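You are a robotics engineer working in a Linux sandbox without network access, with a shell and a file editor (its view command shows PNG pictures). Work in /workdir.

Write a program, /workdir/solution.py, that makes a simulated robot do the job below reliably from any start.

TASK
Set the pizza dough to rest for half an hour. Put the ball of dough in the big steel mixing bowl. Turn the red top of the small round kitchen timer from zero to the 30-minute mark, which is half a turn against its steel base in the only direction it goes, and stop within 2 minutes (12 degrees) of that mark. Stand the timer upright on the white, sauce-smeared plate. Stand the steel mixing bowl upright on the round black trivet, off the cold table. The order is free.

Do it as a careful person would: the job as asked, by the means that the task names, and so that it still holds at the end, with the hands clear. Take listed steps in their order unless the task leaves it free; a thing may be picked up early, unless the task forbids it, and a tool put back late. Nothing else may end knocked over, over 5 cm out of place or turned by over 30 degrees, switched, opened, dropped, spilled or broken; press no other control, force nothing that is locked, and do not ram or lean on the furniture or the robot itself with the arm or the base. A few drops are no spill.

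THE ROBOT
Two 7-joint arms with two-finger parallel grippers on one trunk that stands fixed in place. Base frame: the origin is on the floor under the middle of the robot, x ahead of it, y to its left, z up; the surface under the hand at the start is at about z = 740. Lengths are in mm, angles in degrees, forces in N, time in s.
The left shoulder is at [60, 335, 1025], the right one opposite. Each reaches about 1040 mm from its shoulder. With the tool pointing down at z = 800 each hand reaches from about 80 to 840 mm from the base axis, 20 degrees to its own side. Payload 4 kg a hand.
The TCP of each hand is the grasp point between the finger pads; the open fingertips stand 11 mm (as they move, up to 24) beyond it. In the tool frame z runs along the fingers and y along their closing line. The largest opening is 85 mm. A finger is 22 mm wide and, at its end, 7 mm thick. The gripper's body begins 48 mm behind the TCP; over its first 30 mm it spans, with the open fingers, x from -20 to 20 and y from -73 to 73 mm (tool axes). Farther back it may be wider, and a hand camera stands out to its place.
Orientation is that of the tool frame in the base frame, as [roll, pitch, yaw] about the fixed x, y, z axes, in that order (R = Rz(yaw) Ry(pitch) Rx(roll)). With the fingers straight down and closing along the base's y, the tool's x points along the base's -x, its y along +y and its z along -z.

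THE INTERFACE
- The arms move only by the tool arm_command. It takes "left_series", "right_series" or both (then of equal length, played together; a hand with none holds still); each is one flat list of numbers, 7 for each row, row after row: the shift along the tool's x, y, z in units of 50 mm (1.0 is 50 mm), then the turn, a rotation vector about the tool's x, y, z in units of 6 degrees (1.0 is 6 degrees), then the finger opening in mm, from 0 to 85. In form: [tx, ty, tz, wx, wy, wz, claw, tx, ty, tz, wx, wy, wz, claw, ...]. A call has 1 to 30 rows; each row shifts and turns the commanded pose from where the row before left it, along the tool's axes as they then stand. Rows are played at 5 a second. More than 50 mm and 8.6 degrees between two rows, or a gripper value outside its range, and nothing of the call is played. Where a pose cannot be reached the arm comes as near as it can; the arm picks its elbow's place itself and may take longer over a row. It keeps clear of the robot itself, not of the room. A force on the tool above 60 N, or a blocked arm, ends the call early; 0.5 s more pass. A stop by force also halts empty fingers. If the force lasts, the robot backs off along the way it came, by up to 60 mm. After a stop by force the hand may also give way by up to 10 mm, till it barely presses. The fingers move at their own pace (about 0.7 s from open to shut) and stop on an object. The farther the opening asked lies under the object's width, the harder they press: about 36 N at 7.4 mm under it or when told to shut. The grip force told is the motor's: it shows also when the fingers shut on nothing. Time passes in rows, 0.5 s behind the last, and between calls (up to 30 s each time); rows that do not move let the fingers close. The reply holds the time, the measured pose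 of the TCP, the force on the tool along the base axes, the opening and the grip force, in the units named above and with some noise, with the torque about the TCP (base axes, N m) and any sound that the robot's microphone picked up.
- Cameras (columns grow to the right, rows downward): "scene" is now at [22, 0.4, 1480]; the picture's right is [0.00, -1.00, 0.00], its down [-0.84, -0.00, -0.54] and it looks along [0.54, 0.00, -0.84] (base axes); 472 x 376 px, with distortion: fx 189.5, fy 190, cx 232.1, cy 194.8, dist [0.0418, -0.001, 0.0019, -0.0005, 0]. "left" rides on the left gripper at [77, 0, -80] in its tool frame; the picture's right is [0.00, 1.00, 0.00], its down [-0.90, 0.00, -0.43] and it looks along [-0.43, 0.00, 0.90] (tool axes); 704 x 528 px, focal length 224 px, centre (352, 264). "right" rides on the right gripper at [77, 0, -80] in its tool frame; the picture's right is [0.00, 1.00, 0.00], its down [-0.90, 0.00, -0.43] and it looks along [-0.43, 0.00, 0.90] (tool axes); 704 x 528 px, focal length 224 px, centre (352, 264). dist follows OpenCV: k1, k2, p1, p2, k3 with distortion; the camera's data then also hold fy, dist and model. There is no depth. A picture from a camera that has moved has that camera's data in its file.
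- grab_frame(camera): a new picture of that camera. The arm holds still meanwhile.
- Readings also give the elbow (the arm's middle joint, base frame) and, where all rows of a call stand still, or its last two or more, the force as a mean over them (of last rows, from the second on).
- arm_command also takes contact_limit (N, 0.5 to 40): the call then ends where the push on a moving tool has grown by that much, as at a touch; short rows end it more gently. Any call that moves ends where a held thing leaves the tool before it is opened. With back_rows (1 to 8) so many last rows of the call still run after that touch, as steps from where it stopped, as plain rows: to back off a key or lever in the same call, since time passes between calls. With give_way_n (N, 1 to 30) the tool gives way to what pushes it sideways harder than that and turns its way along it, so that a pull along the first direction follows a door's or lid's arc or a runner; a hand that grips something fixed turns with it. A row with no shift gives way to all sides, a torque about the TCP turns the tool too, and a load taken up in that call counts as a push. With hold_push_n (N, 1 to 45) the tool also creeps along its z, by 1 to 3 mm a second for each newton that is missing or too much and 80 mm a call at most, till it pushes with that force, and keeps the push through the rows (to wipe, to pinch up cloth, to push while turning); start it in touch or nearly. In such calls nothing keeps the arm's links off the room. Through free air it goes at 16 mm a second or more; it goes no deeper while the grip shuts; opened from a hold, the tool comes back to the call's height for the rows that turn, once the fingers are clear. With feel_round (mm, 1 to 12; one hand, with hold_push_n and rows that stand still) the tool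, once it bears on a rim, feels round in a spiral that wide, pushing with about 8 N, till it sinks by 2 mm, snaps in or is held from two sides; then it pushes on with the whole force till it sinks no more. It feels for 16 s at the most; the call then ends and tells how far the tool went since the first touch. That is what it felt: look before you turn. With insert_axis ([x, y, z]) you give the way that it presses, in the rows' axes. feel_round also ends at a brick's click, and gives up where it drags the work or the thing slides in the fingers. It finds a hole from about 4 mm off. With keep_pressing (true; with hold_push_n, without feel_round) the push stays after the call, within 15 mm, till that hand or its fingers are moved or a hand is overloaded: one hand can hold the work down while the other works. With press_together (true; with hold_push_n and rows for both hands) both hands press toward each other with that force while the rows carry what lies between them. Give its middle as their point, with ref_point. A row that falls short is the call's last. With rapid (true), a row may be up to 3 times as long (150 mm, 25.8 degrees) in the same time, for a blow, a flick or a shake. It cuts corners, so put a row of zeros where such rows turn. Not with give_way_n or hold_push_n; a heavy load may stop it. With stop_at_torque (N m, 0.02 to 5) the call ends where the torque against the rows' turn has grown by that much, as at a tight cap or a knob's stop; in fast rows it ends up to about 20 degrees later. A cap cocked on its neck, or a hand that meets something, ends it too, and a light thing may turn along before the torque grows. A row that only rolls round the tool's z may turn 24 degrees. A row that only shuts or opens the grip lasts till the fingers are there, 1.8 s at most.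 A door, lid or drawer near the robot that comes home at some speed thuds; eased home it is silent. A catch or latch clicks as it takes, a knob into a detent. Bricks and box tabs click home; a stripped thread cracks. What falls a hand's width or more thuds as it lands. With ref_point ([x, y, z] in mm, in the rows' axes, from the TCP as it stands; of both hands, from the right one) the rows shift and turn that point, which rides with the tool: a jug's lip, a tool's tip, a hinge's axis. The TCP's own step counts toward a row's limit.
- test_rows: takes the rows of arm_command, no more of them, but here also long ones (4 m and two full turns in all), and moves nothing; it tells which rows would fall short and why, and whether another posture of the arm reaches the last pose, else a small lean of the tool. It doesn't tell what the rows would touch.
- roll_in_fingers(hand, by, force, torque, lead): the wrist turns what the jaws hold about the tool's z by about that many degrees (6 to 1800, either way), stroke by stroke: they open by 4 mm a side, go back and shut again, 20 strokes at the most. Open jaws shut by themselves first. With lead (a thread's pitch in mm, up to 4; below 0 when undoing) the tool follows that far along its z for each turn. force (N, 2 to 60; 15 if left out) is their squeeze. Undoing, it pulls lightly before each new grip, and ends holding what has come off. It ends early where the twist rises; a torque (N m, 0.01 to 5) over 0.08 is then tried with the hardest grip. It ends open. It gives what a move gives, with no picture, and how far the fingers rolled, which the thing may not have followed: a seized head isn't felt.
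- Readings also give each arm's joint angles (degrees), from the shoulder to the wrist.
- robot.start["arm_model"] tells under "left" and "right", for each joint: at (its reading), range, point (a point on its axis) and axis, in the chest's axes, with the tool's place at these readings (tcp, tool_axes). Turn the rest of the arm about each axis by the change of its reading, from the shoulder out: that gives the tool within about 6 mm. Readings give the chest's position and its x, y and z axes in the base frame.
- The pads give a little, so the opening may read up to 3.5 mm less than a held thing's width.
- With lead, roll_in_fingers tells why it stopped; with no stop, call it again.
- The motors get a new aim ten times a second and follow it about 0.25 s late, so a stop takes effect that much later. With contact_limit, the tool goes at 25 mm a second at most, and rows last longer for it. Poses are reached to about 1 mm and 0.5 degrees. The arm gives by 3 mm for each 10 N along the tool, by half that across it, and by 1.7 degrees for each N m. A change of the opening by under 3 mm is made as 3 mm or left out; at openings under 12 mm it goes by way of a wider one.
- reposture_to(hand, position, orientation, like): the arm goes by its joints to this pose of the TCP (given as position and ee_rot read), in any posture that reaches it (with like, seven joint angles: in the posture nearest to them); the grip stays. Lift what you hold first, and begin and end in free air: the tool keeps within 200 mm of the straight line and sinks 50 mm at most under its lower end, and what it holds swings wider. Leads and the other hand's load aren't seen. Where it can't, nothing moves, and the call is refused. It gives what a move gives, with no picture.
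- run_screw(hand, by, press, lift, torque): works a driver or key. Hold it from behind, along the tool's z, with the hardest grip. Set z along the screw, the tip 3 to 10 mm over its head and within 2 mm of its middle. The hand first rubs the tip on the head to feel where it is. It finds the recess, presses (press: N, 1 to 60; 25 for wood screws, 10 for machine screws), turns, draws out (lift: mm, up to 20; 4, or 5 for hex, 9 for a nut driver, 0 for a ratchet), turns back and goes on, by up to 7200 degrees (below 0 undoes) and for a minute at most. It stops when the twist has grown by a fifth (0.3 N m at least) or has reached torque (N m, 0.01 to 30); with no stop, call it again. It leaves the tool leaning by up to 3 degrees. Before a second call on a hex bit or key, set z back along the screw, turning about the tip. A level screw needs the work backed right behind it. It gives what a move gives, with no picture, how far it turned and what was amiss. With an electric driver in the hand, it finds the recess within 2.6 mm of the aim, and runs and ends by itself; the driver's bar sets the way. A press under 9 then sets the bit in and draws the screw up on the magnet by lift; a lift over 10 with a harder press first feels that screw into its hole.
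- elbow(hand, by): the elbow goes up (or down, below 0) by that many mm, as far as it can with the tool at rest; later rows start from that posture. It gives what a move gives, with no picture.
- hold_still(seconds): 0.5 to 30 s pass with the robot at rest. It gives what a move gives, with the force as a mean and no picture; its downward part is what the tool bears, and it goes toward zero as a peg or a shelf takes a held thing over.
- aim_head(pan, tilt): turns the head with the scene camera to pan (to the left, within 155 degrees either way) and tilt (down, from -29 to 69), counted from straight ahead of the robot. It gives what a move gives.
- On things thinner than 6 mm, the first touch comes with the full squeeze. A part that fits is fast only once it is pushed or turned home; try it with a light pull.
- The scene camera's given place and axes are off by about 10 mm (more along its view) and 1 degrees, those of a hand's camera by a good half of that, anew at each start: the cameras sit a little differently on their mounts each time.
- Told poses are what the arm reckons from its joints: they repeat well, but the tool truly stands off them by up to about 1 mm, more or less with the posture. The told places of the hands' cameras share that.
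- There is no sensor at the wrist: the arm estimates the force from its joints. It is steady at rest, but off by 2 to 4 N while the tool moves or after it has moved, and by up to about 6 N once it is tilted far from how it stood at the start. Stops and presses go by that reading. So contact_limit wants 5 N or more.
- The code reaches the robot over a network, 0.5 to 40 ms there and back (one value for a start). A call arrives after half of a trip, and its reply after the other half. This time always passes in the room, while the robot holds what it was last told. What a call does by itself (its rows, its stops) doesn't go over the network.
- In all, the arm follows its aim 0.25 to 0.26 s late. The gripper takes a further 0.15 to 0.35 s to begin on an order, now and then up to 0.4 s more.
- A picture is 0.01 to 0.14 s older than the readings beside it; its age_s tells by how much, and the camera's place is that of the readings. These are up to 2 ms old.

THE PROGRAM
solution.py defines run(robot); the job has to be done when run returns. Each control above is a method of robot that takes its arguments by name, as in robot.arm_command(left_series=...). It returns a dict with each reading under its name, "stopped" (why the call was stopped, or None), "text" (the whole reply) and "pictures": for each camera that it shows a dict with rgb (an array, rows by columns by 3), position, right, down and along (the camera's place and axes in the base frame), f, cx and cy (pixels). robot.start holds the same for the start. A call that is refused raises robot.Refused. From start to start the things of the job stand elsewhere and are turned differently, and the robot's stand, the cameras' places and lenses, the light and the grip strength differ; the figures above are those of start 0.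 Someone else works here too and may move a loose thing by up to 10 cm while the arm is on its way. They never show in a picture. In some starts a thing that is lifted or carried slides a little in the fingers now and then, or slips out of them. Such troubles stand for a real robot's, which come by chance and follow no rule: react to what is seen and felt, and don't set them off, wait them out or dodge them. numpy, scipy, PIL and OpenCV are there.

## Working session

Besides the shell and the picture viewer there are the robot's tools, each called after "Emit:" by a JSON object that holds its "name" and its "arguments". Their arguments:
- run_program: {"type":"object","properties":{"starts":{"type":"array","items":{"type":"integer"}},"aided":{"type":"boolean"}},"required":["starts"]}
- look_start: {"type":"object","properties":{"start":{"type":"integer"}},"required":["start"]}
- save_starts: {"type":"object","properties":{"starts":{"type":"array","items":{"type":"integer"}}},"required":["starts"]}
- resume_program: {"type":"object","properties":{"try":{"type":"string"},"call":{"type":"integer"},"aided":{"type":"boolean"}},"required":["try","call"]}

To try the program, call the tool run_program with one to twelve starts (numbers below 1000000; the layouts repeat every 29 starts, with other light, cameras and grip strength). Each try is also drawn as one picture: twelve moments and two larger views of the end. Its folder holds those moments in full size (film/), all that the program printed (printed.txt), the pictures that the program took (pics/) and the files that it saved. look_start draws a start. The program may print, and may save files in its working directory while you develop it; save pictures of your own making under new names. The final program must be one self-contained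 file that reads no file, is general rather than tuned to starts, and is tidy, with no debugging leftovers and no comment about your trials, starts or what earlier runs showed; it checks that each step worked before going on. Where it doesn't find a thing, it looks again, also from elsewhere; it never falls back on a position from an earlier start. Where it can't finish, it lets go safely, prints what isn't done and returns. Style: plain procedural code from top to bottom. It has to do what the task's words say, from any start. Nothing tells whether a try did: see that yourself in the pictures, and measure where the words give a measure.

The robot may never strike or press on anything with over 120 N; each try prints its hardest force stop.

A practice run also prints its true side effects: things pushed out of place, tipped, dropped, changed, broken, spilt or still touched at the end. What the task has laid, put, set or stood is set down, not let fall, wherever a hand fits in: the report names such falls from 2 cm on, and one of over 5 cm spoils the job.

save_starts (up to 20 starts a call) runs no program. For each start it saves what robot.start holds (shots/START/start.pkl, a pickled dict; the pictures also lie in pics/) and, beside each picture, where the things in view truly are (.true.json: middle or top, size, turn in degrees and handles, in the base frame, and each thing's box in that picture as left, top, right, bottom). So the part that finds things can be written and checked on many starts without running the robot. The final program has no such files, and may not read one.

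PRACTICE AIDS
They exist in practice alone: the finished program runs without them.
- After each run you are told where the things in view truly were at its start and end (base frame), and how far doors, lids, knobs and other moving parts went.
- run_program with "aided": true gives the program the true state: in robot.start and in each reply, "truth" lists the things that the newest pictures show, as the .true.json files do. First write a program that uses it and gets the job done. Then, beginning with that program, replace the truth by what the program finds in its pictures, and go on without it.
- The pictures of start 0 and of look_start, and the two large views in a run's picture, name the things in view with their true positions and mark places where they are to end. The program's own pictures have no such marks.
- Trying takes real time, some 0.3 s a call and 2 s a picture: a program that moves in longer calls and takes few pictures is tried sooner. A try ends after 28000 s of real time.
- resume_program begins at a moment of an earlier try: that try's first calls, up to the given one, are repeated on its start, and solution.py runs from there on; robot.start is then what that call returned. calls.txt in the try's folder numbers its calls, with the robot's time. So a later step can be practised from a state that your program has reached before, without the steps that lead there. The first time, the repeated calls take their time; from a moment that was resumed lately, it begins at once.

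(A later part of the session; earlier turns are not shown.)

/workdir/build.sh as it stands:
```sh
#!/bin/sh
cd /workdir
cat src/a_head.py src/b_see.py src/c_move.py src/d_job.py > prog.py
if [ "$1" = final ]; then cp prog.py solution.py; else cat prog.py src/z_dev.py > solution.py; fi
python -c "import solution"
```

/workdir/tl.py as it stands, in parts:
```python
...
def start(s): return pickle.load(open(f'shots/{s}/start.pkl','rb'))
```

```bash
cd /workdir && cat src/b_see.py
```

```text
# ---------------------------------------------------------------- cameras

def project(view, points):
    """Pixels (column, row) of points in the base frame."""
    local = (points - view.position) @ view.axes
    flat = local[..., :2] / np.maximum(local[..., 2:], 1.0)
    spread = np.minimum((flat ** 2).sum(axis=-1, keepdims=True), 9.0)
    flat = flat * (1 + view.dist[0] * spread + view.dist[1] * spread ** 2)
    return np.clip(flat * view.focal + view.middle, -9000, 9000)


def sample(image, pixels):
    pixels = pixels.astype(np.float32)
    return cv2.remap(image, pixels[..., 0], pixels[..., 1], cv2.INTER_LINEAR)


def hide(view, points):
    """Mark the part of a view that a convex body covers as not to be used."""
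    outline = cv2.convexHull(project(view, points).astype(np.int32))
    cv2.fillConvexPoly(view.usable, outline, 0.0)


def fit_camera_mount(pictures):
    """How a hand camera sits on its mount (shift, then turn), from the open gripper's outline."""
    grey = np.mean([picture["rgb"] for picture in pictures], axis=(0, 3))
    grey = cv2.GaussianBlur(grey, (0, 0), 0.8) + 15
    focal, middle = pictures[0]["f"], np.array([pictures[0]["cx"], pictures[0]["cy"]]) - 0.5
    edges = np.concatenate([GRIPPER_EDGES, GRIPPER_EDGES[:, ::-1] * [1, -1, 1]])
    points = np.linspace(edges[:, 0], edges[:, 1], 4, axis=1).reshape(-1, 3)
    points = (points - CAMERA_AT) @ CAMERA_AXES

    def pixels(shift, turn=(0.0, 0.0, 0.0)):
        local = (points - shift) @ Rotation.from_rotvec(turn, degrees=True).as_matrix()
        return local[..., :2] / local[..., 2:] * focal + middle

    def level(where):
        return ndimage.map_coordinates(grey, [where[..., 1], where[..., 0]], order=1, cval=np.nan)

    along = pixels(0.0)[3::4] - pixels(0.0)[::4]
    outward = np.repeat(along[:, ::-1] * [1, -1] / np.linalg.norm(along, axis=1)[:, None], 4, axis=0)
    across = np.arange(-20.0, 20.1, 1.25)
    shifts = np.stack(np.meshgrid(across, across, 1.6 * across), axis=-1).reshape(-1, 1, 3)
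    tried = pixels(shifts)
    contrast = np.nan_to_num(np.log(level(tried + 3 * outward) / level(tried - 3 * outward)))
    mount = np.append(shifts[np.clip(contrast, -0.4, 0.4).sum(axis=1).argmax()], np.zeros(3))
    for reach in (5.0, 3.0, 2.0):
        steps = np.arange(-reach, reach, 0.1)[:, None, None]
        tried = pixels(mount[:3], mount[3:]) + steps * outward
        rise = np.nan_to_num(level(tried + outward) - level(tried - outward))
        seen = tried[rise.argmax(axis=0), np.arange(len(points))]
        weighted = outward * np.clip(rise.max(axis=0) / 20, 0, 1)[:, None]
        mount = least_squares(lambda m: np.append(((pixels(m[:3], m[3:]) - seen) * weighted).sum(axis=1),
                                                  0.7 * m[3:]), mount, loss="soft_l1", f_scale=0.4).x
    return mount


def make_view(picture, mount, table_colour):
    """A picture with its true camera pose, and its colours as shares of the sunlit table's."""
    axes = np.column_stack([picture["right"], picture["down"], picture["along"]])
    colour = (picture["rgb"].astype(np.float32) + 4) / np.float32(table_colour)
    return SimpleNamespace(position=picture["position"] + axes @ mount[:3],
                           axes=axes @ Rotation.from_rotvec(mount[3:], degrees=True).as_matrix(),
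                           focal=np.array([picture["f"], picture.get("fy", picture["f"])]),
                           middle=np.array([picture["cx"], picture["cy"]]) - 0.5,
                           dist=picture.get("dist", (0.0, 0.0)),
                           colour=cv2.GaussianBlur(colour, (0, 0), 0.6),
                           white=259 / np.float32(table_colour),
                           usable=np.ones(colour.shape[:2], np.float32))


def hide_gripper(view, pose, gap):
    half = gap / 2
    tip = 13 + 13 * np.sqrt(max(0.0, 1 - gap / OPEN))
    parts = [[(x, y, z) for x in (-12, 12) for y, z in ((half - 1, tip), (half + 9, tip),
                                                        (half - 1, -28), (half + 15, -28))],
             [(x, y, z) for x in (-20, 20) for y, z in ((half + 2, tip - 38), (half + 38, tip - 42),
                                                        (10, -62), (76, -80), (10, -80))],
             [(x, y, z) for y in (0, 38) for x, z in ((-13, -46), (13, -46), (38, -66), (38, -80))]]
    for part in parts:
        for side in (1, -1):
            hide(view, pose[:3] + (np.array(part) * [1, side, 1]) @ tool_axes(pose).T)


def without_bowl(view, place):
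    """A copy of a view in which the bowl, with all that it mirrors, is not to be used."""
    view = SimpleNamespace(**{**vars(view), "usable": view.usable.copy()})
    hide(view, rings(place, [(55, 0), (88, 20), (110, 50), (122, 85), (133, 119), (133, 128)]))
    return view


def level_grid(middle, half, z):
    """Points 2 mm apart on a level plane."""
    x = middle[0] + np.arange(-half[0], half[0] + 1, 2.0)
    y = middle[1] + np.arange(-half[1], half[1] + 1, 2.0)
    return np.stack(np.meshgrid(x, y, [z], indexing="ij"), axis=-1)[:, :, 0]


def from_above(view, grid):
    """The view's colours at the grid's points, and where they can be used."""
    pixels = project(view, grid)
    usable = cv2.erode(sample(view.usable, pixels), np.ones((3, 3))) > 0.99
    return np.maximum(sample(view.colour, pixels), 0.02), usable


def measure_table_colour(view):
    colour, usable = from_above(view, level_grid(WORK_MIDDLE, (250, 350), TABLE_Z))
    colour = colour[usable]
    low, high = np.percentile(colour[:, 1], [45, 75])
    return np.median(colour[(colour[:, 1] >= low) & (colour[:, 1] <= high)], axis=0)


# ---------------------------------------------------------------- finding things

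def redness(colour):
    return (colour[..., 0] - colour[..., 1]) / (colour[..., 0] + colour[..., 1])


def search_grid(near, radius, z):
    """The plane to search: round a thing's last place, or the whole work area."""
    if near is None:
        return level_grid(WORK_MIDDLE, np.add(WORK_HALF, radius), z)
    return level_grid(near, (radius + 130, radius + 130), z)


def offsets(radius):
    """Offsets of the grid's points round a middle, as complex numbers."""
    steps = 2.0 * np.arange(-(radius // 2) - 4, radius // 2 + 5)
    return steps[:, None] + 1j * steps[None, :]


def spread_over(values, kernel):
    return cv2.filter2D(values.astype(np.float32), -1, kernel.astype(np.float32),
                        borderType=cv2.BORDER_CONSTANT)


def share_within(marked, seen, inner, outer):
    """For each middle, the marked share of what is seen between two radii."""
    distance = np.abs(offsets(outer))
    band = (distance >= inner) & (distance <= outer)
    return spread_over(marked, band) / (spread_over(seen, band) + 1)


def circle_match(colour, usable, radii):
    """For each middle, how well the edges that are seen follow circles of these radii."""
    level = np.log(colour + 0.1)
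    slope = cv2.Scharr(level, cv2.CV_32F, 0, 1) + 1j * cv2.Scharr(level, cv2.CV_32F, 1, 0)
    doubled = ((slope / 32) ** 2).mean(axis=2)
    edges = usable * doubled / (np.abs(doubled) + 0.02 ** 2)
    around = offsets(max(radii))
    line = sum(np.exp(-0.5 * ((np.abs(around) - radius) / 1.5) ** 2) for radius in radii)
    line = line / line.sum()
    pattern = line * np.exp(2j * np.angle(around))
    match = spread_over(edges.real, pattern.real) + spread_over(edges.imag, pattern.imag)
    return match / (spread_over(usable, line) + 0.15)


def best_place(grid, score, radius, foot):
    """The best score of a middle that lies a radius inside the grid, and its place."""
    inner = (slice(int(radius / 2), -int(radius / 2)),) * 2
    best = np.unravel_index(score[inner].argmax(), score[inner].shape)
    return float(score[inner][best]), at_height(grid[inner][best], foot)


def find_bowl(view, near, foot):
    """The bowl, by the two edges of its flat rim."""
    grid = search_grid(near, BOWL_RADIUS, foot + BOWL_HEIGHT - 1)
    match = circle_match(*from_above(view, grid), (BOWL_WALL_RADIUS, BOWL_RADIUS))
    return best_place(grid, match, BOWL_RADIUS, foot)


def find_plate(view, near, foot):
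    """The plate: a circle of its size with red smears inside."""
    grid = search_grid(near, PLATE_RADIUS, foot + PLATE_HEIGHT - 1)
    colour, usable = from_above(view, grid)
    smeared = share_within(usable & (redness(colour) > 0.04), usable, 0, 70) > 0.04
    return best_place(grid, circle_match(colour, usable, (PLATE_RADIUS,)) * smeared, PLATE_RADIUS, foot)


def find_trivet(view, near, foot):
    """The trivet: a circle of its size with a black hoop just inside."""
    grid = search_grid(near, TRIVET_RADIUS, foot + TRIVET_HEIGHT - 4)
    colour, usable = from_above(view, grid)
    black = usable * np.clip(2.6 - 3 * colour[..., 2], 0, 1)
    hoop = share_within(black, usable, TRIVET_RADIUS - 8, TRIVET_RADIUS - 1)
    return best_place(grid, circle_match(colour, usable, (TRIVET_RADIUS,)) * hoop, TRIVET_RADIUS, foot)


def doughiness(view, colour):
    """1 for the colour of sunlit dough, a half for what may be dough in the shade."""
    colour = cv2.GaussianBlur(colour, (0, 0), 0.7)
    bright, cream = np.log(colour[..., 1]), np.log(colour[..., 0] / colour[..., 2])
    sunlit = ((cream + bright > 0.2) & (bright > -0.1)) | (colour[..., 1] > 0.985 * view.white[1])
    shaded = (cream - 0.4 * bright > 0.08) & (bright > -0.8)  # shade is blue
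    return (redness(colour) < 0.06) * np.maximum(sunlit, 0.5 * shaded)


def find_dough(view, near, foot):
    """The dough: a roundish, cream-coloured patch of its size with nothing of that colour round it."""
    grid = search_grid(near, DOUGH_RADIUS, foot + DOUGH_HEIGHT / 2)
    colour, usable = from_above(view, grid)
    doughy, seen = usable * doughiness(view, colour) + 0.1, usable + 0.2
    inside = share_within(doughy, seen, 0, DOUGH_RADIUS)
    outside = share_within(doughy, seen, DOUGH_RADIUS, DOUGH_RADIUS + 30)
    outline = circle_match(colour, usable, (DOUGH_RADIUS - 2, DOUGH_RADIUS + 2))
    return best_place(grid, inside - outside + 0.5 * outline, DOUGH_RADIUS, foot)


def bowl_holds_dough(view, place):
    """Whether something cream-coloured and lumpy covers the bowl's floor, which otherwise mirrors the sky."""
    colour, usable = from_above(view, level_grid(place, (30, 30), place[2] + DOUGH_HEIGHT / 2))
    cream = np.percentile(np.log(colour[..., 0] / colour[..., 2]), 80)
    lumpy = np.ptp(np.percentile(np.log(colour[..., 1]), [15, 85]))
    return usable.mean() > 0.95 and 2 * cream + lumpy > 0.55


def fit_timer_cap(view, patch, grid, usable, foot):
    """Place the model of the red cap so that its outline matches a red patch."""
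    ways = direction(np.arange(0.0, 360.0, 10.0)).T
    reach = grid[patch] @ ways
    in_sight = ndimage.binary_erosion(usable, iterations=2)[patch][reach.argmax(axis=0)]

    def misfit(middle):
        rays = rings(at_height(middle, foot), TIMER_CAP) - view.position
        shadow = view.position + rays * (grid[0, 0, 2] - view.position[2]) / rays[:, 2:]
        return ((shadow @ ways).max(axis=0) - reach.max(axis=0)) * in_sight

    fit = least_squares(misfit, grid[patch].mean(axis=0)[:2], loss="soft_l1", f_scale=0.7)
    return in_sight.mean() - np.abs(fit.fun).sum() / (5 * in_sight.sum() + 1), at_height(fit.x, foot)


def find_timer(view, near, foot):
    """The upright timer, by the outline of its red cap."""
    grid = search_grid(near, TIMER_RADIUS, foot + TIMER_HEIGHT - 3)
    colour, usable = from_above(view, grid)
    red = usable & (redness(colour) > 0.27) & (colour[..., 2] > 0.7 * colour[..., 1])
    labels, count = ndimage.label(ndimage.binary_opening(red))
    areas = np.bincount(labels.ravel())
    fits = [fit_timer_cap(view, labels == n, grid, usable, foot) for n in range(1, count + 1) if areas[n] > 150]
    return max(fits, key=lambda fit: fit[0], default=(0.0, None))


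# Each finder gives a score and a place. Beside it stand the least scores that count as a find,
# near the thing's last place and anywhere on the table.
FINDERS = {"bowl": (find_bowl, 0.36, 0.42), "plate": (find_plate, 0.35, 0.4), "trivet": (find_trivet, 0.3, 0.35),
           "dough": (find_dough, 0.45, 0.62), "timer": (find_timer, 0.35, 0.35)}


# ---------------------------------------------------------------- reading the timer

def unroll_timer(view, place):
    """For each degree round the timer: the ink of numerals, that of the pointer, and how well it is seen."""
    around = np.arange(360)
    wall = place + TIMER_RADIUS * direction(around) + np.arange(60.0, 15.0, -0.5)[:, None, None] * UP
    colour = np.maximum(sample(view.colour, project(view, wall)), 0.02)
    cap_edge = ndimage.median_filter((redness(colour[:30]) > 0.15).sum(axis=0), 9, mode="wrap")
    green = np.log(colour[cap_edge + np.arange(52)[:, None], around, 1])
    thin_lines = ndimage.grey_closing(green, (1, 11), mode="wrap") - green
    numerals, pointer = np.tanh(thin_lines[5:15].mean(axis=0) / 0.08), np.median(thin_lines[36:], axis=0)
    aside = np.abs(wrap(around - bearing(view.position - place)))
    return numerals, pointer, np.clip((50 - aside) / 25, 0, 1)


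def read_dial(sightings, least, most):
    """How far the timer is wound between two bounds, from views all round it; None if it is not plain to see.

    The base bears a red pointer. The cap bears a numeral every ten minutes, except at thirty.
    Doubt is settled toward the higher reading, since the cap can't be turned back.
    """
    inks, pointers, weights = np.transpose([unroll_timer(*sighting) for sighting in sightings], (1, 0, 2))
    weights = weights / (weights.sum(axis=0) + 0.05)
    ink = ndimage.gaussian_filter1d((inks * weights).sum(axis=0), 5, mode="wrap")
    pointer = ndimage.uniform_filter1d((pointers * weights).sum(axis=0), 5, mode="wrap")
    readings = np.arange(int(least) - 30, int(most) + 31)
    zero = pointer.argmax() - readings
    numerals = sum(ink[(zero + mark) % 360] for mark in (0, 60, 120, 240, 300))
    match = numerals - 1.5 * ink[(zero + 180) % 360] + readings / 400
    reading = readings[match.argmax()]
    lead = match.max() - match[np.abs(readings - reading) > 20].max()
    other_line = np.roll(pointer, -pointer.argmax())[12:-12].max()
    return float(reading) if lead > 0.4 and pointer.max() > 1.5 * other_line + 0.03 else None
```

```bash
cd /workdir && grep -v "^     " runs/026_start99/printed.txt | grep -n "put_bowl_on_trivet" | head -20 | cut -c1-900; echo; cat runs/026_start99/calls.txt | sed -n 1,5p
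```

```text
57:#85 t149.7 travel<close_in<put_bowl_on_trivet L [724.9 448.2 929.6] F[ 1.3 -0.4  1.7] gap 60.5/0.1 R [725.6 172.3 933.1] F[ 0.9 -1.3 -0.9] gap 60.1/0.0 T[764.0, 311.0, 802.0]/0
58:#88 t152.7 close_in<put_bowl_on_trivet L [726.1 450.5 894. ] F[ 2.3 -2.3  2.9] gap 60.5/0.1 R [726.9 173.3 897.3] F[ 1.1 -1.4  0.5] gap 60.1/0.2 T[764.0, 311.0, 802.0]/0
59:#91 t155.9 close_in<put_bowl_on_trivet L [765.  434.5 851.7] F[ 1.3 -0.8  3.7] gap 60.5/0.1 R [767.2 191.5 854.7] F[-0.5 -2.8  0.5] gap 60.1/0.1 T[764.0, 311.0, 802.0]/0
60:#92 t157.4 set_jaws<take_hold<put_bowl_on_trivet L [764.7 439.4 850.7] F[1.9 2.5 2.1] gap 19.1/34.6 R [768.  187.8 852.1] F[ 0.2 -6.1 -0.9] gap 20.0/35.0 T[765.0, 314.0, 803.0]/0
61:#93 t158.3 draw<put_bowl_on_trivet L [751.4 443.9 850.7] F[4.1 1.9 2.8] gap 19.1/35.1 R [754.5 192.4 852.1] F[ 2.  -6.9  0.1] gap 20.0/34.6 T[751.0, 319.0, 803.0]/0
62:#94 t159.8 lift<put_bowl_on_trivet L [750.3 444.7 894.7] F[ 2.4  3.3 -5.3] gap 18.5/35.2 R [752.4 192.5 894.6] F[-0.1 -6.4 -3.9] gap 20.0/34.3 T[748.0, 318.0, 844.0]/1
63:#95 t163.3 put_bowl_on_trivet L [809.5 182.4 894.4] F[ 0.2  2.1 -2.4] gap 18.0/34.6 R [812.1 -69.9 895.1] F[ 1.5 -5.7 -4.3] gap 20.0/35.5 T[808.0, 55.0, 844.0]/2
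64:#97 t164.6 put_bowl_on_trivet L [818.8 140.9 894.2] F[-0.7  3.6 -4.2] gap 18.0/35.2 R [ 820.8 -111.3  895.7] F[ 1.  -4.7 -5.2] gap 20.0/34.7 T[817.0, 13.0, 844.0]/2
65:#99 t167.2 put_bowl_on_trivet L [841.9  -0.4 895.4] F[ 0.4  3.1 -3.2] gap 17.6/34.5 R [ 846.1 -252.7  898.1] F[ 1.9 -3.2 -5.2] gap 20.0/34.2 T[842.0, -129.0, 846.0]/2 left hand out of reach, approached as far as the arm can: row 9 (row 9: joint 1 at its end (1 is at the shoulder); short by 7.0 mm and 0.0 degrees)
66:Setback in put_bowl_on_trivet: a hand can't reach its goal
74:#109 t189.6 travel<close_in<put_bowl_on_trivet L [706.6 444.4 930.6] F[ 2.4 -2.   0.9] gap 60.5/0.0 R [706.5 168.1 930.4] F[ 1.4 -1.7 -0.6] gap 60.5/0.1 T[745.0, 309.0, 802.0]/0
75:#112 t192.6 close_in<put_bowl_on_trivet L [708.3 448.7 895.6] F[2.2 0.  3.2] gap 60.5/0.1 R [707.7 171.1 895.8] F[ 1.1 -2.5  0.3] gap 60.5/0.0 T[745.0, 309.0, 802.0]/0
76:#115 t196.4 close_in<put_bowl_on_trivet L [745.8 432.7 853.1] F[ 0.9 -0.6  3. ] gap 60.5/0.1 R [744.8 190.5 851.2] F[ 1.4 -2.3 -0.3] gap 60.5/0.1 T[745.0, 309.0, 802.0]/0
77:#116 t197.9 set_jaws<take_hold<put_bowl_on_trivet L [745.7 436.5 852.3] F[0.5 3.  1. ] gap 18.5/34.4 R [747.  185.9 850.1] F[ 2.5 -4.9  0.5] gap 19.1/34.8 T[745.0, 311.0, 803.0]/0
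78:#117 t199.4 lift<put_bowl_on_trivet L [745.  435.8 895.7] F[ 0.9  4.  -5.4] gap 18.5/34.9 R [746.9 185.4 894. ] F[ 2.5 -5.3 -4.1] gap 19.1/35.3 T[744.0, 311.0, 846.0]/0
79:#118 t202.9 put_bowl_on_trivet L [807.4 178.8 896.8] F[-2.4  2.3 -2.4] gap 18.0/35.4 R [809.3 -70.4 894.2] F[ 3.4 -4.7 -3.7] gap 18.7/34.4 T[809.0, 53.0, 849.0]/1
80:#120 t204.1 put_bowl_on_trivet L [816.3 137.6 897.1] F[-0.7  2.8 -3.3] gap 18.0/34.3 R [ 818.8 -111.3  894. ] F[ 4.7 -3.4 -3.9] gap 18.7/34.6 T[818.0, 12.0, 849.0]/1
81:#122 t206.4 put_bowl_on_trivet L [841.3  -2.6 897.3] F[-1.  -0.2 -4.1] gap 18.0/34.8 R [ 844.8 -251.5  895.1] F[ 3.4 -1.  -3.8] gap 18.7/34.1 T[844.0, -129.0, 849.0]/1 left hand out of reach, approached as far as the arm can: row 9 (row 9: joint 1 at its end (1 is at the shoulder); short by 7.0 mm and 0.0 degrees)
82:Setback in put_bowl_on_trivet: a hand can't reach its goal
90:#132 t228.3 travel<close_in<put_bowl_on_trivet L [708.7 434.  930.5] F[1.9 0.9 0.3] gap 60.5/0.0 R [708.6 158.6 931.2] F[ 1.4 -1.8  0.2] gap 60.5/0.0 T[748.0, 298.0, 802.0]/0

1 7.8 s reposture_to
2 14.3 s reposture_to
3 16.6 s arm_command
4 16.6 s grab_frame
5 16.9 s grab_frame
```

```bash
cd /workdir && grep -v "^     " runs/014_start12/printed.txt | grep " J\[" | sed -e 's/F\[[^]]*\]//g' | cut -c1-330 | head -90
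```

```text
#1 t9.5 start_up L [ 449.7  429.6 1059.9]  gap 85.1/0.1 J[ -7.   -3.   13.3 112.3 -10.3  47.7  25.9]
#2 t16.1 start_up R [ 449.7 -429.7 1060.3]  gap 85.1/0.0 J[  5.4  -3.6  25.1 112.5  -9.   47.6  24.8]
#3 t18.3 survey L [ 479.7  260.8 1080.4]  gap 85.1/0.1 J[  4.2  -3.3  -9.4 111.1   9.1  43.2 -18.8] R [ 480.5 -261.8 1079.8]  gap 85.1/0.0 J[ 15.3  -3.5   1.  111.6  10.7  42.9 -20.6]
#6 t21.9 travel<close_in<put_timer_on_plate L [ 451.1  429.4 1060.4]  gap 85.1/0.1 J[ -7.1  -3.1  13.8 112.5 -11.4  47.2  27.3] T[513.0, 212.0, 757.0]/0
#7 t25.2 travel<close_in<put_timer_on_plate R [515.  212.4 931.5]  gap 85.1/0.1 J[ 47.9  60.1 -13.   30.2  13.8  84.8 -24.2] T[513.0, 212.0, 757.0]/0
#9 t29.9 close_in<put_timer_on_plate R [514.6 210.8 850.3]  gap 85.1/0.1 J[ 47.   61.9 -12.5  41.3  14.   72.  -26. ] T[513.0, 212.0, 757.0]/0
#11 t33.4 close_in<put_timer_on_plate R [514.  211.6 785.6]  gap 85.1/0.1 J[ 47.   65.5 -11.7  45.4  14.4  64.3 -26.9] T[513.0, 212.0, 757.0]/0
#13 t34.1 close_in<put_timer_on_plate R [514.  211.7 785.5]  gap 85.1/0.2 J[ 47.   65.5 -11.8  45.4  14.4  64.3 -26.9] T[513.0, 212.0, 757.0]/0
#14 t35.9 set_jaws<take_hold<put_timer_on_plate R [514.  211.8 785.7]  gap 61.6/37.3 J[ 47.   65.5 -11.8  45.4  14.4  64.3 -26.9] T[513.0, 212.0, 757.0]/0
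#15 t37.2 lift<put_timer_on_plate R [513.9 211.9 824.3]  gap 61.6/37.4 J[ 47.1  63.2 -11.9  43.3  13.9  68.6 -26.3] T[513.0, 212.0, 796.0]/0
#16 t39.6 carry_over<put_timer_on_plate R [621.3  23.2 824.1]  gap 61.6/37.2 J[ 26.2  56.2 -14.   59.6  13.8  59.4  -7.5] T[621.0, 23.0, 795.0]/0
#18 t42.5 lower<put_timer_on_plate R [622.1  23.8 791.9]  gap 61.6/37.9 J[ 26.3  58.5 -13.5  60.8  14.1  55.9  -7.8] T[622.0, 24.0, 764.0]/0 stopped in row 11 (right hand): the force on the tool changed by as much as was asked; the commanded pose now lies on the row's line, as far along as the tool got
#19 t43.7 set_jaws<release<put_timer_on_plate R [622.1  23.9 791.9]  gap 85.1/0.0 J[ 26.3  58.5 -13.5  60.7  14.1  55.9  -7.8] T[622.0, 24.0, 763.0]/0
#20 t45.5 rise<release<put_timer_on_plate R [622.1  24.  930.6]  gap 85.1/0.1 J[ 26.7  50.8 -14.4  50.4  12.   73.7  -5.6] T[622.0, 24.0, 763.0]/0
#21 t48.6 survey L [ 479.8  260.  1080.5]  gap 85.1/0.1 J[  4.1  -3.5  -9.6 111.5   9.4  42.5 -18.8] R [ 480.8 -260.  1080.2]  gap 85.1/0.0 J[  8.4  -3.   -5.6 110.9   9.6  43.5 -19.4]
#24 t51.3 travel<close_in<put_dough_in_bowl R [ 450.9 -429.7 1060.1]  gap 85.1/0.1 J[ -3.6  -3.   17.  112.2 -10.7  47.7  26.7] T[870.0, 50.0, 765.0]/
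#25 t54.3 travel<close_in<put_dough_in_bowl L [865.1  39.2 935.5]  gap 85.1/0.0 J[ 16.2  64.5 -15.4  28.5  15.7  55.7  -3.9] T[870.0, 50.0, 765.0]/
#27 t57.9 close_in<put_dough_in_bowl L [872.8  44.8 882.5]  gap 85.1/0.1 J[ 15.4  66.8 -14.7  33.5  16.   48.1  -4.4] T[870.0, 50.0, 765.0]/
#29 t60.5 close_in<put_dough_in_bowl L [872.5  44.9 836.3]  gap 85.1/0.0 J[ 15.3  69.1 -13.9  36.7  16.2  42.6  -5.1] T[870.0, 50.0, 765.0]/
#30 t63.3 put_dough_in_bowl L [878.5  43.4 771.4]  gap 85.7/1.4 J[ 15.5  74.  -12.5  38.5  16.6  34.4  -6. ] T[873.0, 49.0, 762.0]/
#31 t65.8 set_jaws<take_hold<put_dough_in_bowl L [879.6  43.4 776.7]  gap 32.4/25.9 J[ 15.5  73.6 -12.4  38.8  16.5  34.1  -6.1] T[877.0, 48.0, 763.0]/
#32 t66.9 set_jaws<put_dough_in_bowl L [880.7  43.5 776.4]  gap 21.6/30.9 J[ 15.5  73.7 -12.3  38.6  16.5  34.2  -6. ] T[877.0, 48.0, 763.0]/
#33 t68.3 draw<put_dough_in_bowl L [870.1  45.5 785.4]  gap 20.9/16.9 J[ 15.5  72.5 -12.8  38.2  15.9  38.3  -5.5] T[867.0, 49.0, 768.0]/
#34 t70.0 draw<put_dough_in_bowl L [844.3  55.2 793.4]  gap 20.3/12.7 J[ 14.9  66.8 -11.5  50.1  16.4  32.   -7.7] T[841.0, 58.0, 772.0]/
#35 t72.4 lift<put_dough_in_bowl L [843.   55.7 946.4]  gap 19.6/10.0 J[ 14.3  58.2 -15.7  40.3  16.4  50.6  -5.5] T[840.0, 58.0, 922.0]/
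#36 t75.1 carry_over<put_dough_in_bowl L [763.4 308.4 946. ]  gap 15.1/16.1 J[ -4.5  45.1 -12.8  62.   11.2  53.4  -5.8] T[755.0, 309.0, 920.0]/
#38 t76.7 put_dough_in_bowl L [765.4 308.8 828. ]  gap 15.1/15.1 J[ -4.4  52.6 -11.8  70.1  14.3  37.8  -8.6] T[758.0, 310.0, 801.0]/
#39 t79.2 put_dough_in_bowl L [765.  308.  799.9]  gap 15.1/15.3 J[ -3.9  54.6 -10.9  71.7  14.7  34.   -9.2] T[758.0, 309.0, 775.0]/ stopped in row 8 (left hand): the force on the tool changed by as much as was asked; the commanded pose now lies on the row's line, as far along as the tool got
#40 t81.1 set_jaws<release<put_dough_in_bowl L [765.4 307.8 800.4]  gap 84.8/0.0 J[ -3.9  54.6 -10.9  71.7  14.7  33.9  -9.2] T[758.0, 309.0, 773.0]/
#41 t82.9 rise<release<put_dough_in_bowl L [765.1 308.  928.4]  gap 84.8/0.1 J[ -4.6  46.3 -13.   63.1  12.   51.2  -6.4] T[758.0, 308.0, 772.0]/
#42 t86.0 survey L [ 481.1  259.8 1080.6]  gap 84.8/0.1 J[ -1.1  -3.  -15.  110.8   9.6  43.1 -19.6] R [ 480.4 -258.6 1079.8]  gap 85.1/0.1 J[  7.9  -3.   -6.3 110.8   9.6  43.6 -19.5]
#45 t88.3 travel<close_in<set_timer R [ 451.3 -429.8 1060.3]  gap 85.1/0.0 J[ -4.   -3.1  16.7 112.5 -11.1  47.3  27.3] T[622.0, 24.0, 763.0]/0
#46 t90.6 travel<close_in<set_timer L [625.   26.7 930.3]  gap 84.8/0.2 J[ 20.8  53.5 -21.5  45.9  17.3  83.   -7.3] T[622.0, 24.0, 763.0]/0
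#48 t95.4 close_in<set_timer L [624.   22.6 850.4]  gap 84.8/0.0 J[ 20.7  57.  -20.3  53.6  17.9  71.9  -9. ] T[622.0, 24.0, 763.0]/0
#50 t98.0 close_in<set_timer L [623.8  22.4 805.5]  gap 84.8/0.1 J[ 20.7  59.8 -19.5  56.3  18.3  66.5  -9.6] T[622.0, 24.0, 763.0]/0
#52 t98.8 close_in<set_timer L [624.6  21.4 805.7]  gap 84.8/0.1 J[ 20.8  59.9 -19.5  55.9  18.3  66.7  -9.6] T[622.0, 24.0, 763.0]/0
#53 t101.8 read_timer<set_timer L [625.3  21.5 805.9]  gap 84.8/0.1 J[ 10.6  67.8 -52.4  54.9  49.4  75.9 126.3] T[622.0, 24.0, 763.0]/0
#55 t103.9 read_timer<set_timer L [625.4  21.4 804.7]  gap 84.8/0.1 J[ 24.3  59.  -10.6  56.   10.   65.7  84.9] T[622.0, 24.0, 763.0]/0
#57 t105.3 read_timer<set_timer L [625.3  21.  805. ]  gap 84.8/0.2 J[ 41.5  60.8  32.9  57.  -30.5  69.7  46.3] T[622.0, 24.0, 763.0]/0
#59 t106.9 read_timer<set_timer L [625.   21.5 805.4]  gap 84.8/0.0 J[ 48.4  65.6  53.5  57.8 -49.   76.2  -5.1] T[622.0, 24.0, 763.0]/0
#61 t109.2 read_timer<set_timer L [625.2  20.7 805.6]  gap 84.8/0.0 J[ 51.1  69.   63.8  58.  -58.   80.7 -61.9] T[622.0, 24.0, 763.0]/0
#63 t110.9 read_timer<set_timer L [624.9  20.9 805.9]  gap 84.8/0.0 J[  52.6   72.1   71.9   58.   -65.2   85.  -119.8] T[622.0, 24.0, 763.0]/0
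#65 t112.5 turn_cap<set_timer L [626.   21.2 806.2]  gap 84.8/0.1 J[ 41.5  60.8  33.   56.8 -30.4  69.9 -76.7] T[622.0, 24.0, 763.0]/0
#66 t113.2 turn_cap<set_timer L [622.4  23.4 805.2]  gap 84.8/0.0 J[ 41.8  60.3  33.   58.3 -30.4  69.1 -76.2] T[622.0, 24.0, 763.0]/0
#67 t114.8 set_jaws<turn_cap<set_timer L [622.4  24.  805.8]  gap 61.2/37.7 J[ 41.7  60.2  33.   58.2 -30.4  69.1 -76.1] T[623.0, 24.0, 763.0]/0
#68 t116.4 turn_cap<set_timer L [623.9  23.4 805.5]  gap 61.2/37.5 J[ 41.5  60.4  32.8  57.9 -30.4  69.  -76.2] T[624.0, 24.0, 763.0]/0
#69 t121.7 turn_cap<set_timer L [626.4  22.3 803.9]  gap 61.2/37.5 J[ 24.1  58.6 -10.7  57.2  10.5  64.1  87.4] T[627.0, 23.0, 763.0]/0
#70 t123.5 set_jaws<turn_cap<set_timer L [626.7  22.2 803.8]  gap 85.1/0.1 J[ 24.1  58.6 -10.8  57.3  10.6  64.1  87.3] T[627.0, 23.0, 763.0]/0
#71 t125.3 rise<turn_cap<set_timer L [622.8  23.3 909.2]  gap 85.1/0.1 J[ 24.3  53.  -11.8  49.    9.9  78.8  88.2] T[627.0, 23.0, 763.0]/0
#72 t126.1 rise<turn_cap<set_timer L [622.2  24.1 928.9]  gap 85.1/0.0 J[ 24.4  52.3 -11.9  46.8   9.8  81.7  88.4] T[627.0, 23.0, 763.0]/0
#73 t127.6 travel<close_in<set_timer R [ 450.4 -430.2 1060.3]  gap 85.1/0.1 J[ -4.   -3.2  16.7 112.5 -10.8  47.3  27.2] T[627.0, 23.0, 763.0]/0
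#74 t130.9 travel<close_in<set_timer L [623.   23.9 931.4]  gap 85.1/0.1 J[30.3 51.5  5.5 46.9 -4.6 81.8  2.9] T[627.0, 23.0, 763.0]/0
#76 t134.9 close_in<set_timer L [629.6  21.3 850.8]  gap 85.1/0.0 J[30.1 56.1  5.  52.3 -4.6 71.8  3.4] T[627.0, 23.0, 763.0]/0
#78 t137.5 close_in<set_timer L [629.4  21.1 805.8]  gap 85.1/0.1 J[30.1 58.8  4.7 55.  -4.7 66.4  3.5] T[627.0, 23.0, 763.0]/0
#80 t138.3 close_in<set_timer L [630.6  20.1 805.6]  gap 85.1/0.0 J[30.2 59.1  4.8 54.5 -4.7 66.6  3.5] T[627.0, 23.0, 763.0]/0
#81 t141.2 read_timer<set_timer L [630.8  20.3 806.1]  gap 85.1/0.0 J[ 12.4  66.4 -45.9  53.4  43.   73.9 130. ] T[627.0, 23.0, 763.0]/0
#83 t142.6 read_timer<set_timer L [630.5  20.3 806.9]  gap 85.1/0.1 J[26.9 59.1 -3.6 54.4  3.1 66.5 88.6] T[627.0, 23.0, 763.0]/0
#85 t144.1 read_timer<set_timer L [629.9  20.  805.6]  gap 85.1/0.1 J[ 43.2  62.4  39.   55.9 -36.2  71.8  49.1] T[627.0, 23.0, 763.0]/0
#87 t145.7 read_timer<set_timer L [630.3  20.  805.7]  gap 85.1/0.1 J[ 48.7  67.2  57.2  56.3 -52.6  78.4  -4.1] T[627.0, 23.0, 763.0]/0
#89 t147.3 read_timer<set_timer L [630.3  20.1 806. ]  gap 85.1/0.1 J[ 50.9  70.4  66.8  56.7 -61.2  82.6 -61.2] T[627.0, 23.0, 763.0]/0
#91 t148.9 read_timer<set_timer L [629.8  19.5 806. ]  gap 85.1/0.0 J[  52.    73.4   74.3   56.2  -67.8   86.9 -119.9] T[627.0, 23.0, 763.0]/0
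#93 t151.6 turn_cap<set_timer L [630.8  20.4 806.4]  gap 85.1/0.0 J[ 14.5  64.4 -38.6  53.7  36.3  71.7 -20.2] T[627.0, 23.0, 763.0]/0
#94 t152.3 turn_cap<set_timer L [628.9  22.8 805.9]  gap 85.1/0.1 J[ 14.2  64.1 -38.4  54.5  36.1  71.2 -20.5] T[627.0, 23.0, 763.0]/0
#95 t154.1 set_jaws<turn_cap<set_timer L [628.4  22.2 806.2]  gap 61.6/38.1 J[ 14.2  64.1 -38.4  54.5  36.   71.2 -20.6] T[628.0, 23.0, 763.0]/0
#96 t155.7 turn_cap<set_timer L [630.1  21.3 805.9]  gap 61.6/37.4 J[ 14.3  63.9 -38.1  54.9  36.   70.3 -20.7] T[629.0, 22.0, 763.0]/0
#97 t156.4 turn_cap<set_timer L [630.1  21.1 805.7]  gap 61.6/37.9 J[ 13.9  64.  -39.1  55.3  36.9  70.2 -15.2] T[629.0, 22.0, 763.0]/0
#98 t158.4 set_jaws<turn_cap<set_timer L [629.1  20.8 805.7]  gap 85.1/0.0 J[ 13.9  63.7 -38.9  55.7  36.7  69.9 -15.3] T[628.0, 22.0, 763.0]/0
#99 t160.1 rise<turn_cap<set_timer L [627.9  22.3 911.1]  gap 85.1/0.1 J[ 15.6  58.1 -39.4  46.2  32.7  83.8 -11.2] T[628.0, 22.0, 763.0]/0
#100 t160.8 rise<turn_cap<set_timer L [628.4  22.9 929.7]  gap 85.1/0.0 J[ 16.1  57.3 -39.4  43.9  32.2  86.4 -10.3] T[628.0, 22.0, 763.0]/0
#101 t161.6 travel<close_in<set_timer R [ 450.9 -430.2 1060.5]  gap 85.1/0.0 J[ -4.   -3.1  16.6 112.4 -10.8  47.4  27.1] T[628.0, 22.0, 763.0]/0
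#102 t162.4 travel<close_in<set_timer L [628.1  22.5 930.2]  gap 85.1/0.0 J[ 16.3  57.1 -38.8  44.   31.7  86.2 -13.1] T[628.0, 22.0, 763.0]/0
#104 t166.4 close_in<set_timer L [629.1  21.9 849.6]  gap 85.1/0.1 J[ 14.9  61.3 -38.5  51.4  34.   76.3 -15.8] T[628.0, 22.0, 763.0]/0
#106 t169.0 close_in<set_timer L [628.5  20.7 804.6]  gap 85.1/0.1 J[ 14.9  64.  -37.   54.1  34.8  71.1 -16.9] T[628.0, 22.0, 763.0]/0
#108 t169.8 close_in<set_timer L [630.6  19.4 804.8]  gap 85.1/0.2 J[ 15.1  64.3 -37.   53.3  34.7  71.4 -16.6] T[628.0, 22.0, 763.0]/0
#109 t172.9 read_timer<set_timer L [630.9  19.8 804.8]  gap 85.1/0.1 J[  8.8  71.6 -61.8  53.4  58.   79.8 124.3] T[628.0, 22.0, 763.0]/0
#111 t174.3 read_timer<set_timer L [630.6  18.7 805.3]  gap 85.1/0.1 J[ 19.9  61.3 -22.5  53.7  21.1  68.2  79.5] T[628.0, 22.0, 763.0]/0
#113 t175.7 read_timer<set_timer L [630.7  18.7 805.5]  gap 85.1/0.1 J[ 36.6  59.9  21.   54.8 -19.6  68.3  40.7] T[628.0, 22.0, 763.0]/0
#115 t177.1 read_timer<set_timer L [630.6  18.8 805.3]  gap 85.1/0.0 J[ 49.8  68.9  62.   56.1 -56.8  80.6  -3.1] T[628.0, 22.0, 763.0]/0
#117 t178.8 read_timer<set_timer L [630.6  19.2 804.9]  gap 85.1/0.1 J[ 51.5  72.1  70.7  56.3 -64.6  84.8 -60.8] T[628.0, 22.0, 763.0]/0
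#119 t180.4 read_timer<set_timer L [630.7  18.7 805.2]  gap 85.1/0.0 J[  52.6   74.5   77.    56.4  -70.1   87.9 -119.3] T[628.0, 22.0, 763.0]/0
#121 t181.5 read_timer<set_timer L [630.4  19.2 804.8]  gap 85.1/0.1 J[ 48.9  67.9  58.7  55.8 -54.   79.4 -93.8] T[628.0, 22.0, 763.0]/0
#123 t183.0 read_timer<set_timer L [630.7  18.9 805.8]  gap 85.1/0.1 J[ 35.4  59.6  17.5  54.7 -16.2  67.7 -51. ] T[628.0, 22.0, 763.0]/0
#125 t184.4 read_timer<set_timer L [631.   19.7 805.4]  gap 85.1/0.1 J[ 18.7  61.8 -25.9  53.8  24.6  68.7 -12. ] T[628.0, 22.0, 763.0]/0
#127 t185.9 read_timer<set_timer L [631.1  19.6 804.9]  gap 85.1/0.1 J[  8.6  72.4 -64.1  53.4  60.3  80.8  33.7] T[628.0, 22.0, 763.0]/0
#129 t187.6 read_timer<set_timer L [630.7  19.6 805.5]  gap 85.1/0.1 J[  7.5  75.5 -72.2  53.1  67.5  84.7  91.9] T[628.0, 22.0, 763.0]/0
#131 t189.4 rise<let_go L [629.9  20.  930.6]  gap 85.1/0.1 J[ 10.7  66.8 -74.3  42.5  62.8  96.7  97.2]
#132 t190.1 set_jaws<let_go L [630.   20.  930.3]  gap 85.1/0.1 J[ 10.8  66.9 -74.3  42.5  62.9  96.7  97.2] R [ 450.9 -430.2 1060.5]  gap 85.1/0.1 J[ -4.   -3.1  16.6 112.4 -10.8  47.4  27.1]
#133 t195.1 survey L [ 480.7  259.4 1080.6]  gap 85.1/0.1 J[ -80.8    9.9 -103.7  109.9   28.    46.4  -35.4] R [ 479.3 -260.  1079.4]  gap 85.1/0.0 J[  7.3  -3.2  -6.6 111.1   9.3  43.3 -18.9]
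#136 t199.7 travel<close_in<put_bowl_on_trivet L [726.  448.7 930.6]  gap 60.5/0.0 J[-56.8  57.6 -64.3  88.2  42.5  25.5 -16.5] R [722.3 172.4 930.2]  gap 59.9/0.0 J[ 41.7  52.6   0.4  61.9  29.4  24.8 -71.8] T[764.0, 311.0, 802.0]/0
#139 t202.7 close_in<put_bowl_on_trivet L [726.8 450.  896. ]  gap 60.5/0.1 J[-55.8  59.7 -60.8  89.6  43.9  21.2 -16.5] R [723.3 175.1 893.5]  gap 59.9/0.0 J[ 43.1  55.4   3.1  63.1  29.7  20.8 -74.2] T[764.0, 311.0, 802.0]/0
```

```bash
cd /workdir && cat mk.py && cat xhead.py && cat x4.py | head -30 && python - <<'E'
import pickle
s=pickle.load(open('shots/0/start.pkl','rb'))
for h in ('left','right'):
    print(h,[(j['range']) for j in s['arm_model'][h]['joints']] if 'joints' in s['arm_model'][h] else s['arm_model'][h])
E
```

```text
# usage: mk.py run_dir xfile : dev solution for a resume, with that run's camera calibration
import sys,off,os
os.system('./build.sh')
L=off.log(sys.argv[1]); m={e['hand']:e['mount'].tolist() for e in L}; t={e['hand']:e['tc'].tolist() for e in L}
h=open('xhead.py').read().replace('{h:np.zeros(6) for h in HANDS}',f'{{h:np.array(v) for h,v in {m}.items()}}').replace('{h:np.ones(3)*190 for h in HANDS}',f'{{h:np.array(v) for h,v in {t}.items()}}')
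open('solution.py','a').write(h+open(sys.argv[2]).read())

def _bot(robot,opening={}):
    bot = SimpleNamespace(robot=robot, reading=robot.start, opening={**dict.fromkeys(HANDS, OPEN),**opening}, aim={},
                          mount={h:np.zeros(6) for h in HANDS}, table_colour={h:np.ones(3)*190 for h in HANDS}, places={}, taken_at={}, carried_at=TRAVEL_Z, timer_read=(0.0, 0.0), turned_since_read=0.0, failed_readings=0)
    bot.aim = {hand: measured_pose(bot, hand) for hand in HANDS}
    _S['J']=True
    return bot
def _t(*ks):
    for k in ks: print('      T',{a:b for a,b in _S['truth'].get(_N[k],{}).items() if a not in ('size',)})
def _rel(bot,hands,v,**kw): return try_move(bot,shifted(aims(bot,hands),np.array(v,float)),**kw)
def _wait(bot,h,n): bot.reading=bot.robot.arm_command(**{h+'_series':[0,0,0,0,0,0,bot.opening[h]]*n})
def _run(robot):
    bot=_bot(robot); _S['J']=False
    survey(bot); see_to(bot,put_timer_on_plate,timer_is_on_plate); _t('timer','plate')
left {'at': [-2.49, 7.74, -23.95, 79.5, 3.14, 93.42, 158.96], 'range': [[-175.0, 175.0], [-126.0, 126.0], [-175.0, 175.0], [2.0, 145.0], [-175.0, 175.0], [-117.0, 117.0], [-175.0, 175.0]], 'point': [[60.0, 330.0, -128.4], [59.8, 335.4, 0.0], [87.8, 343.0, 208.5], [113.8, 338.3, 417.3], [305.6, 257.5, 430.0], [404.2, 219.3, 436.4], [404.1, 219.2, 268.9]], 'axis': [[0.0, 0.0, -1.0], [-0.0434, 0.9991, 0.0], [0.1345, 0.0058, 0.9909], [0.3621, 0.9305, -0.0547], [0.9314, -0.359, 0.0596], [0.3596, 0.9331, 0.0], [-0.0001, 0.0001, -1.0]], 'slides': [False, False, False, False, False, False, False], 'tcp': [404.1, 219.2, 126.9], 'tool_axes': [[-1.0, 0.0006, 0.0001], [0.0006, 1.0, 0.0001], [-0.0001, 0.0001, -1.0]]}
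right {'at': [-30.89, 22.06, -74.32, 83.79, 21.18, 89.94, 137.68], 'range': [[-175.0, 175.0], [-126.0, 126.0], [-175.0, 175.0], [2.0, 145.0], [-175.0, 175.0], [-117.0, 117.0], [-175.0, 175.0]], 'point': [[60.0, -330.0, -128.4], [57.2, -334.6, 0.0], [121.8, -380.6, 195.0], [185.6, -416.8, 392.3], [335.8, -272.2, 394.4], [414.1, -200.8, 394.4], [414.0, -200.6, 226.9]], 'axis': [[0.0, 0.0, 1.0], [0.5134, 0.8582, 0.0], [-0.3223, 0.1928, -0.9268], [-0.627, 0.6901, 0.3615], [-0.74, -0.6726, 0.0006], [-0.6726, 0.74, 0.0002], [-0.0002, -0.0004, 1.0]], 'slides': [False, False, False, False, False, False, False], 'tcp': [414.0, -200.6, 84.9], 'tool_axes': [[-1.0, 0.0008, -0.0002], [0.0008, 1.0, 0.0004], [0.0002, 0.0004, -1.0]]}
```

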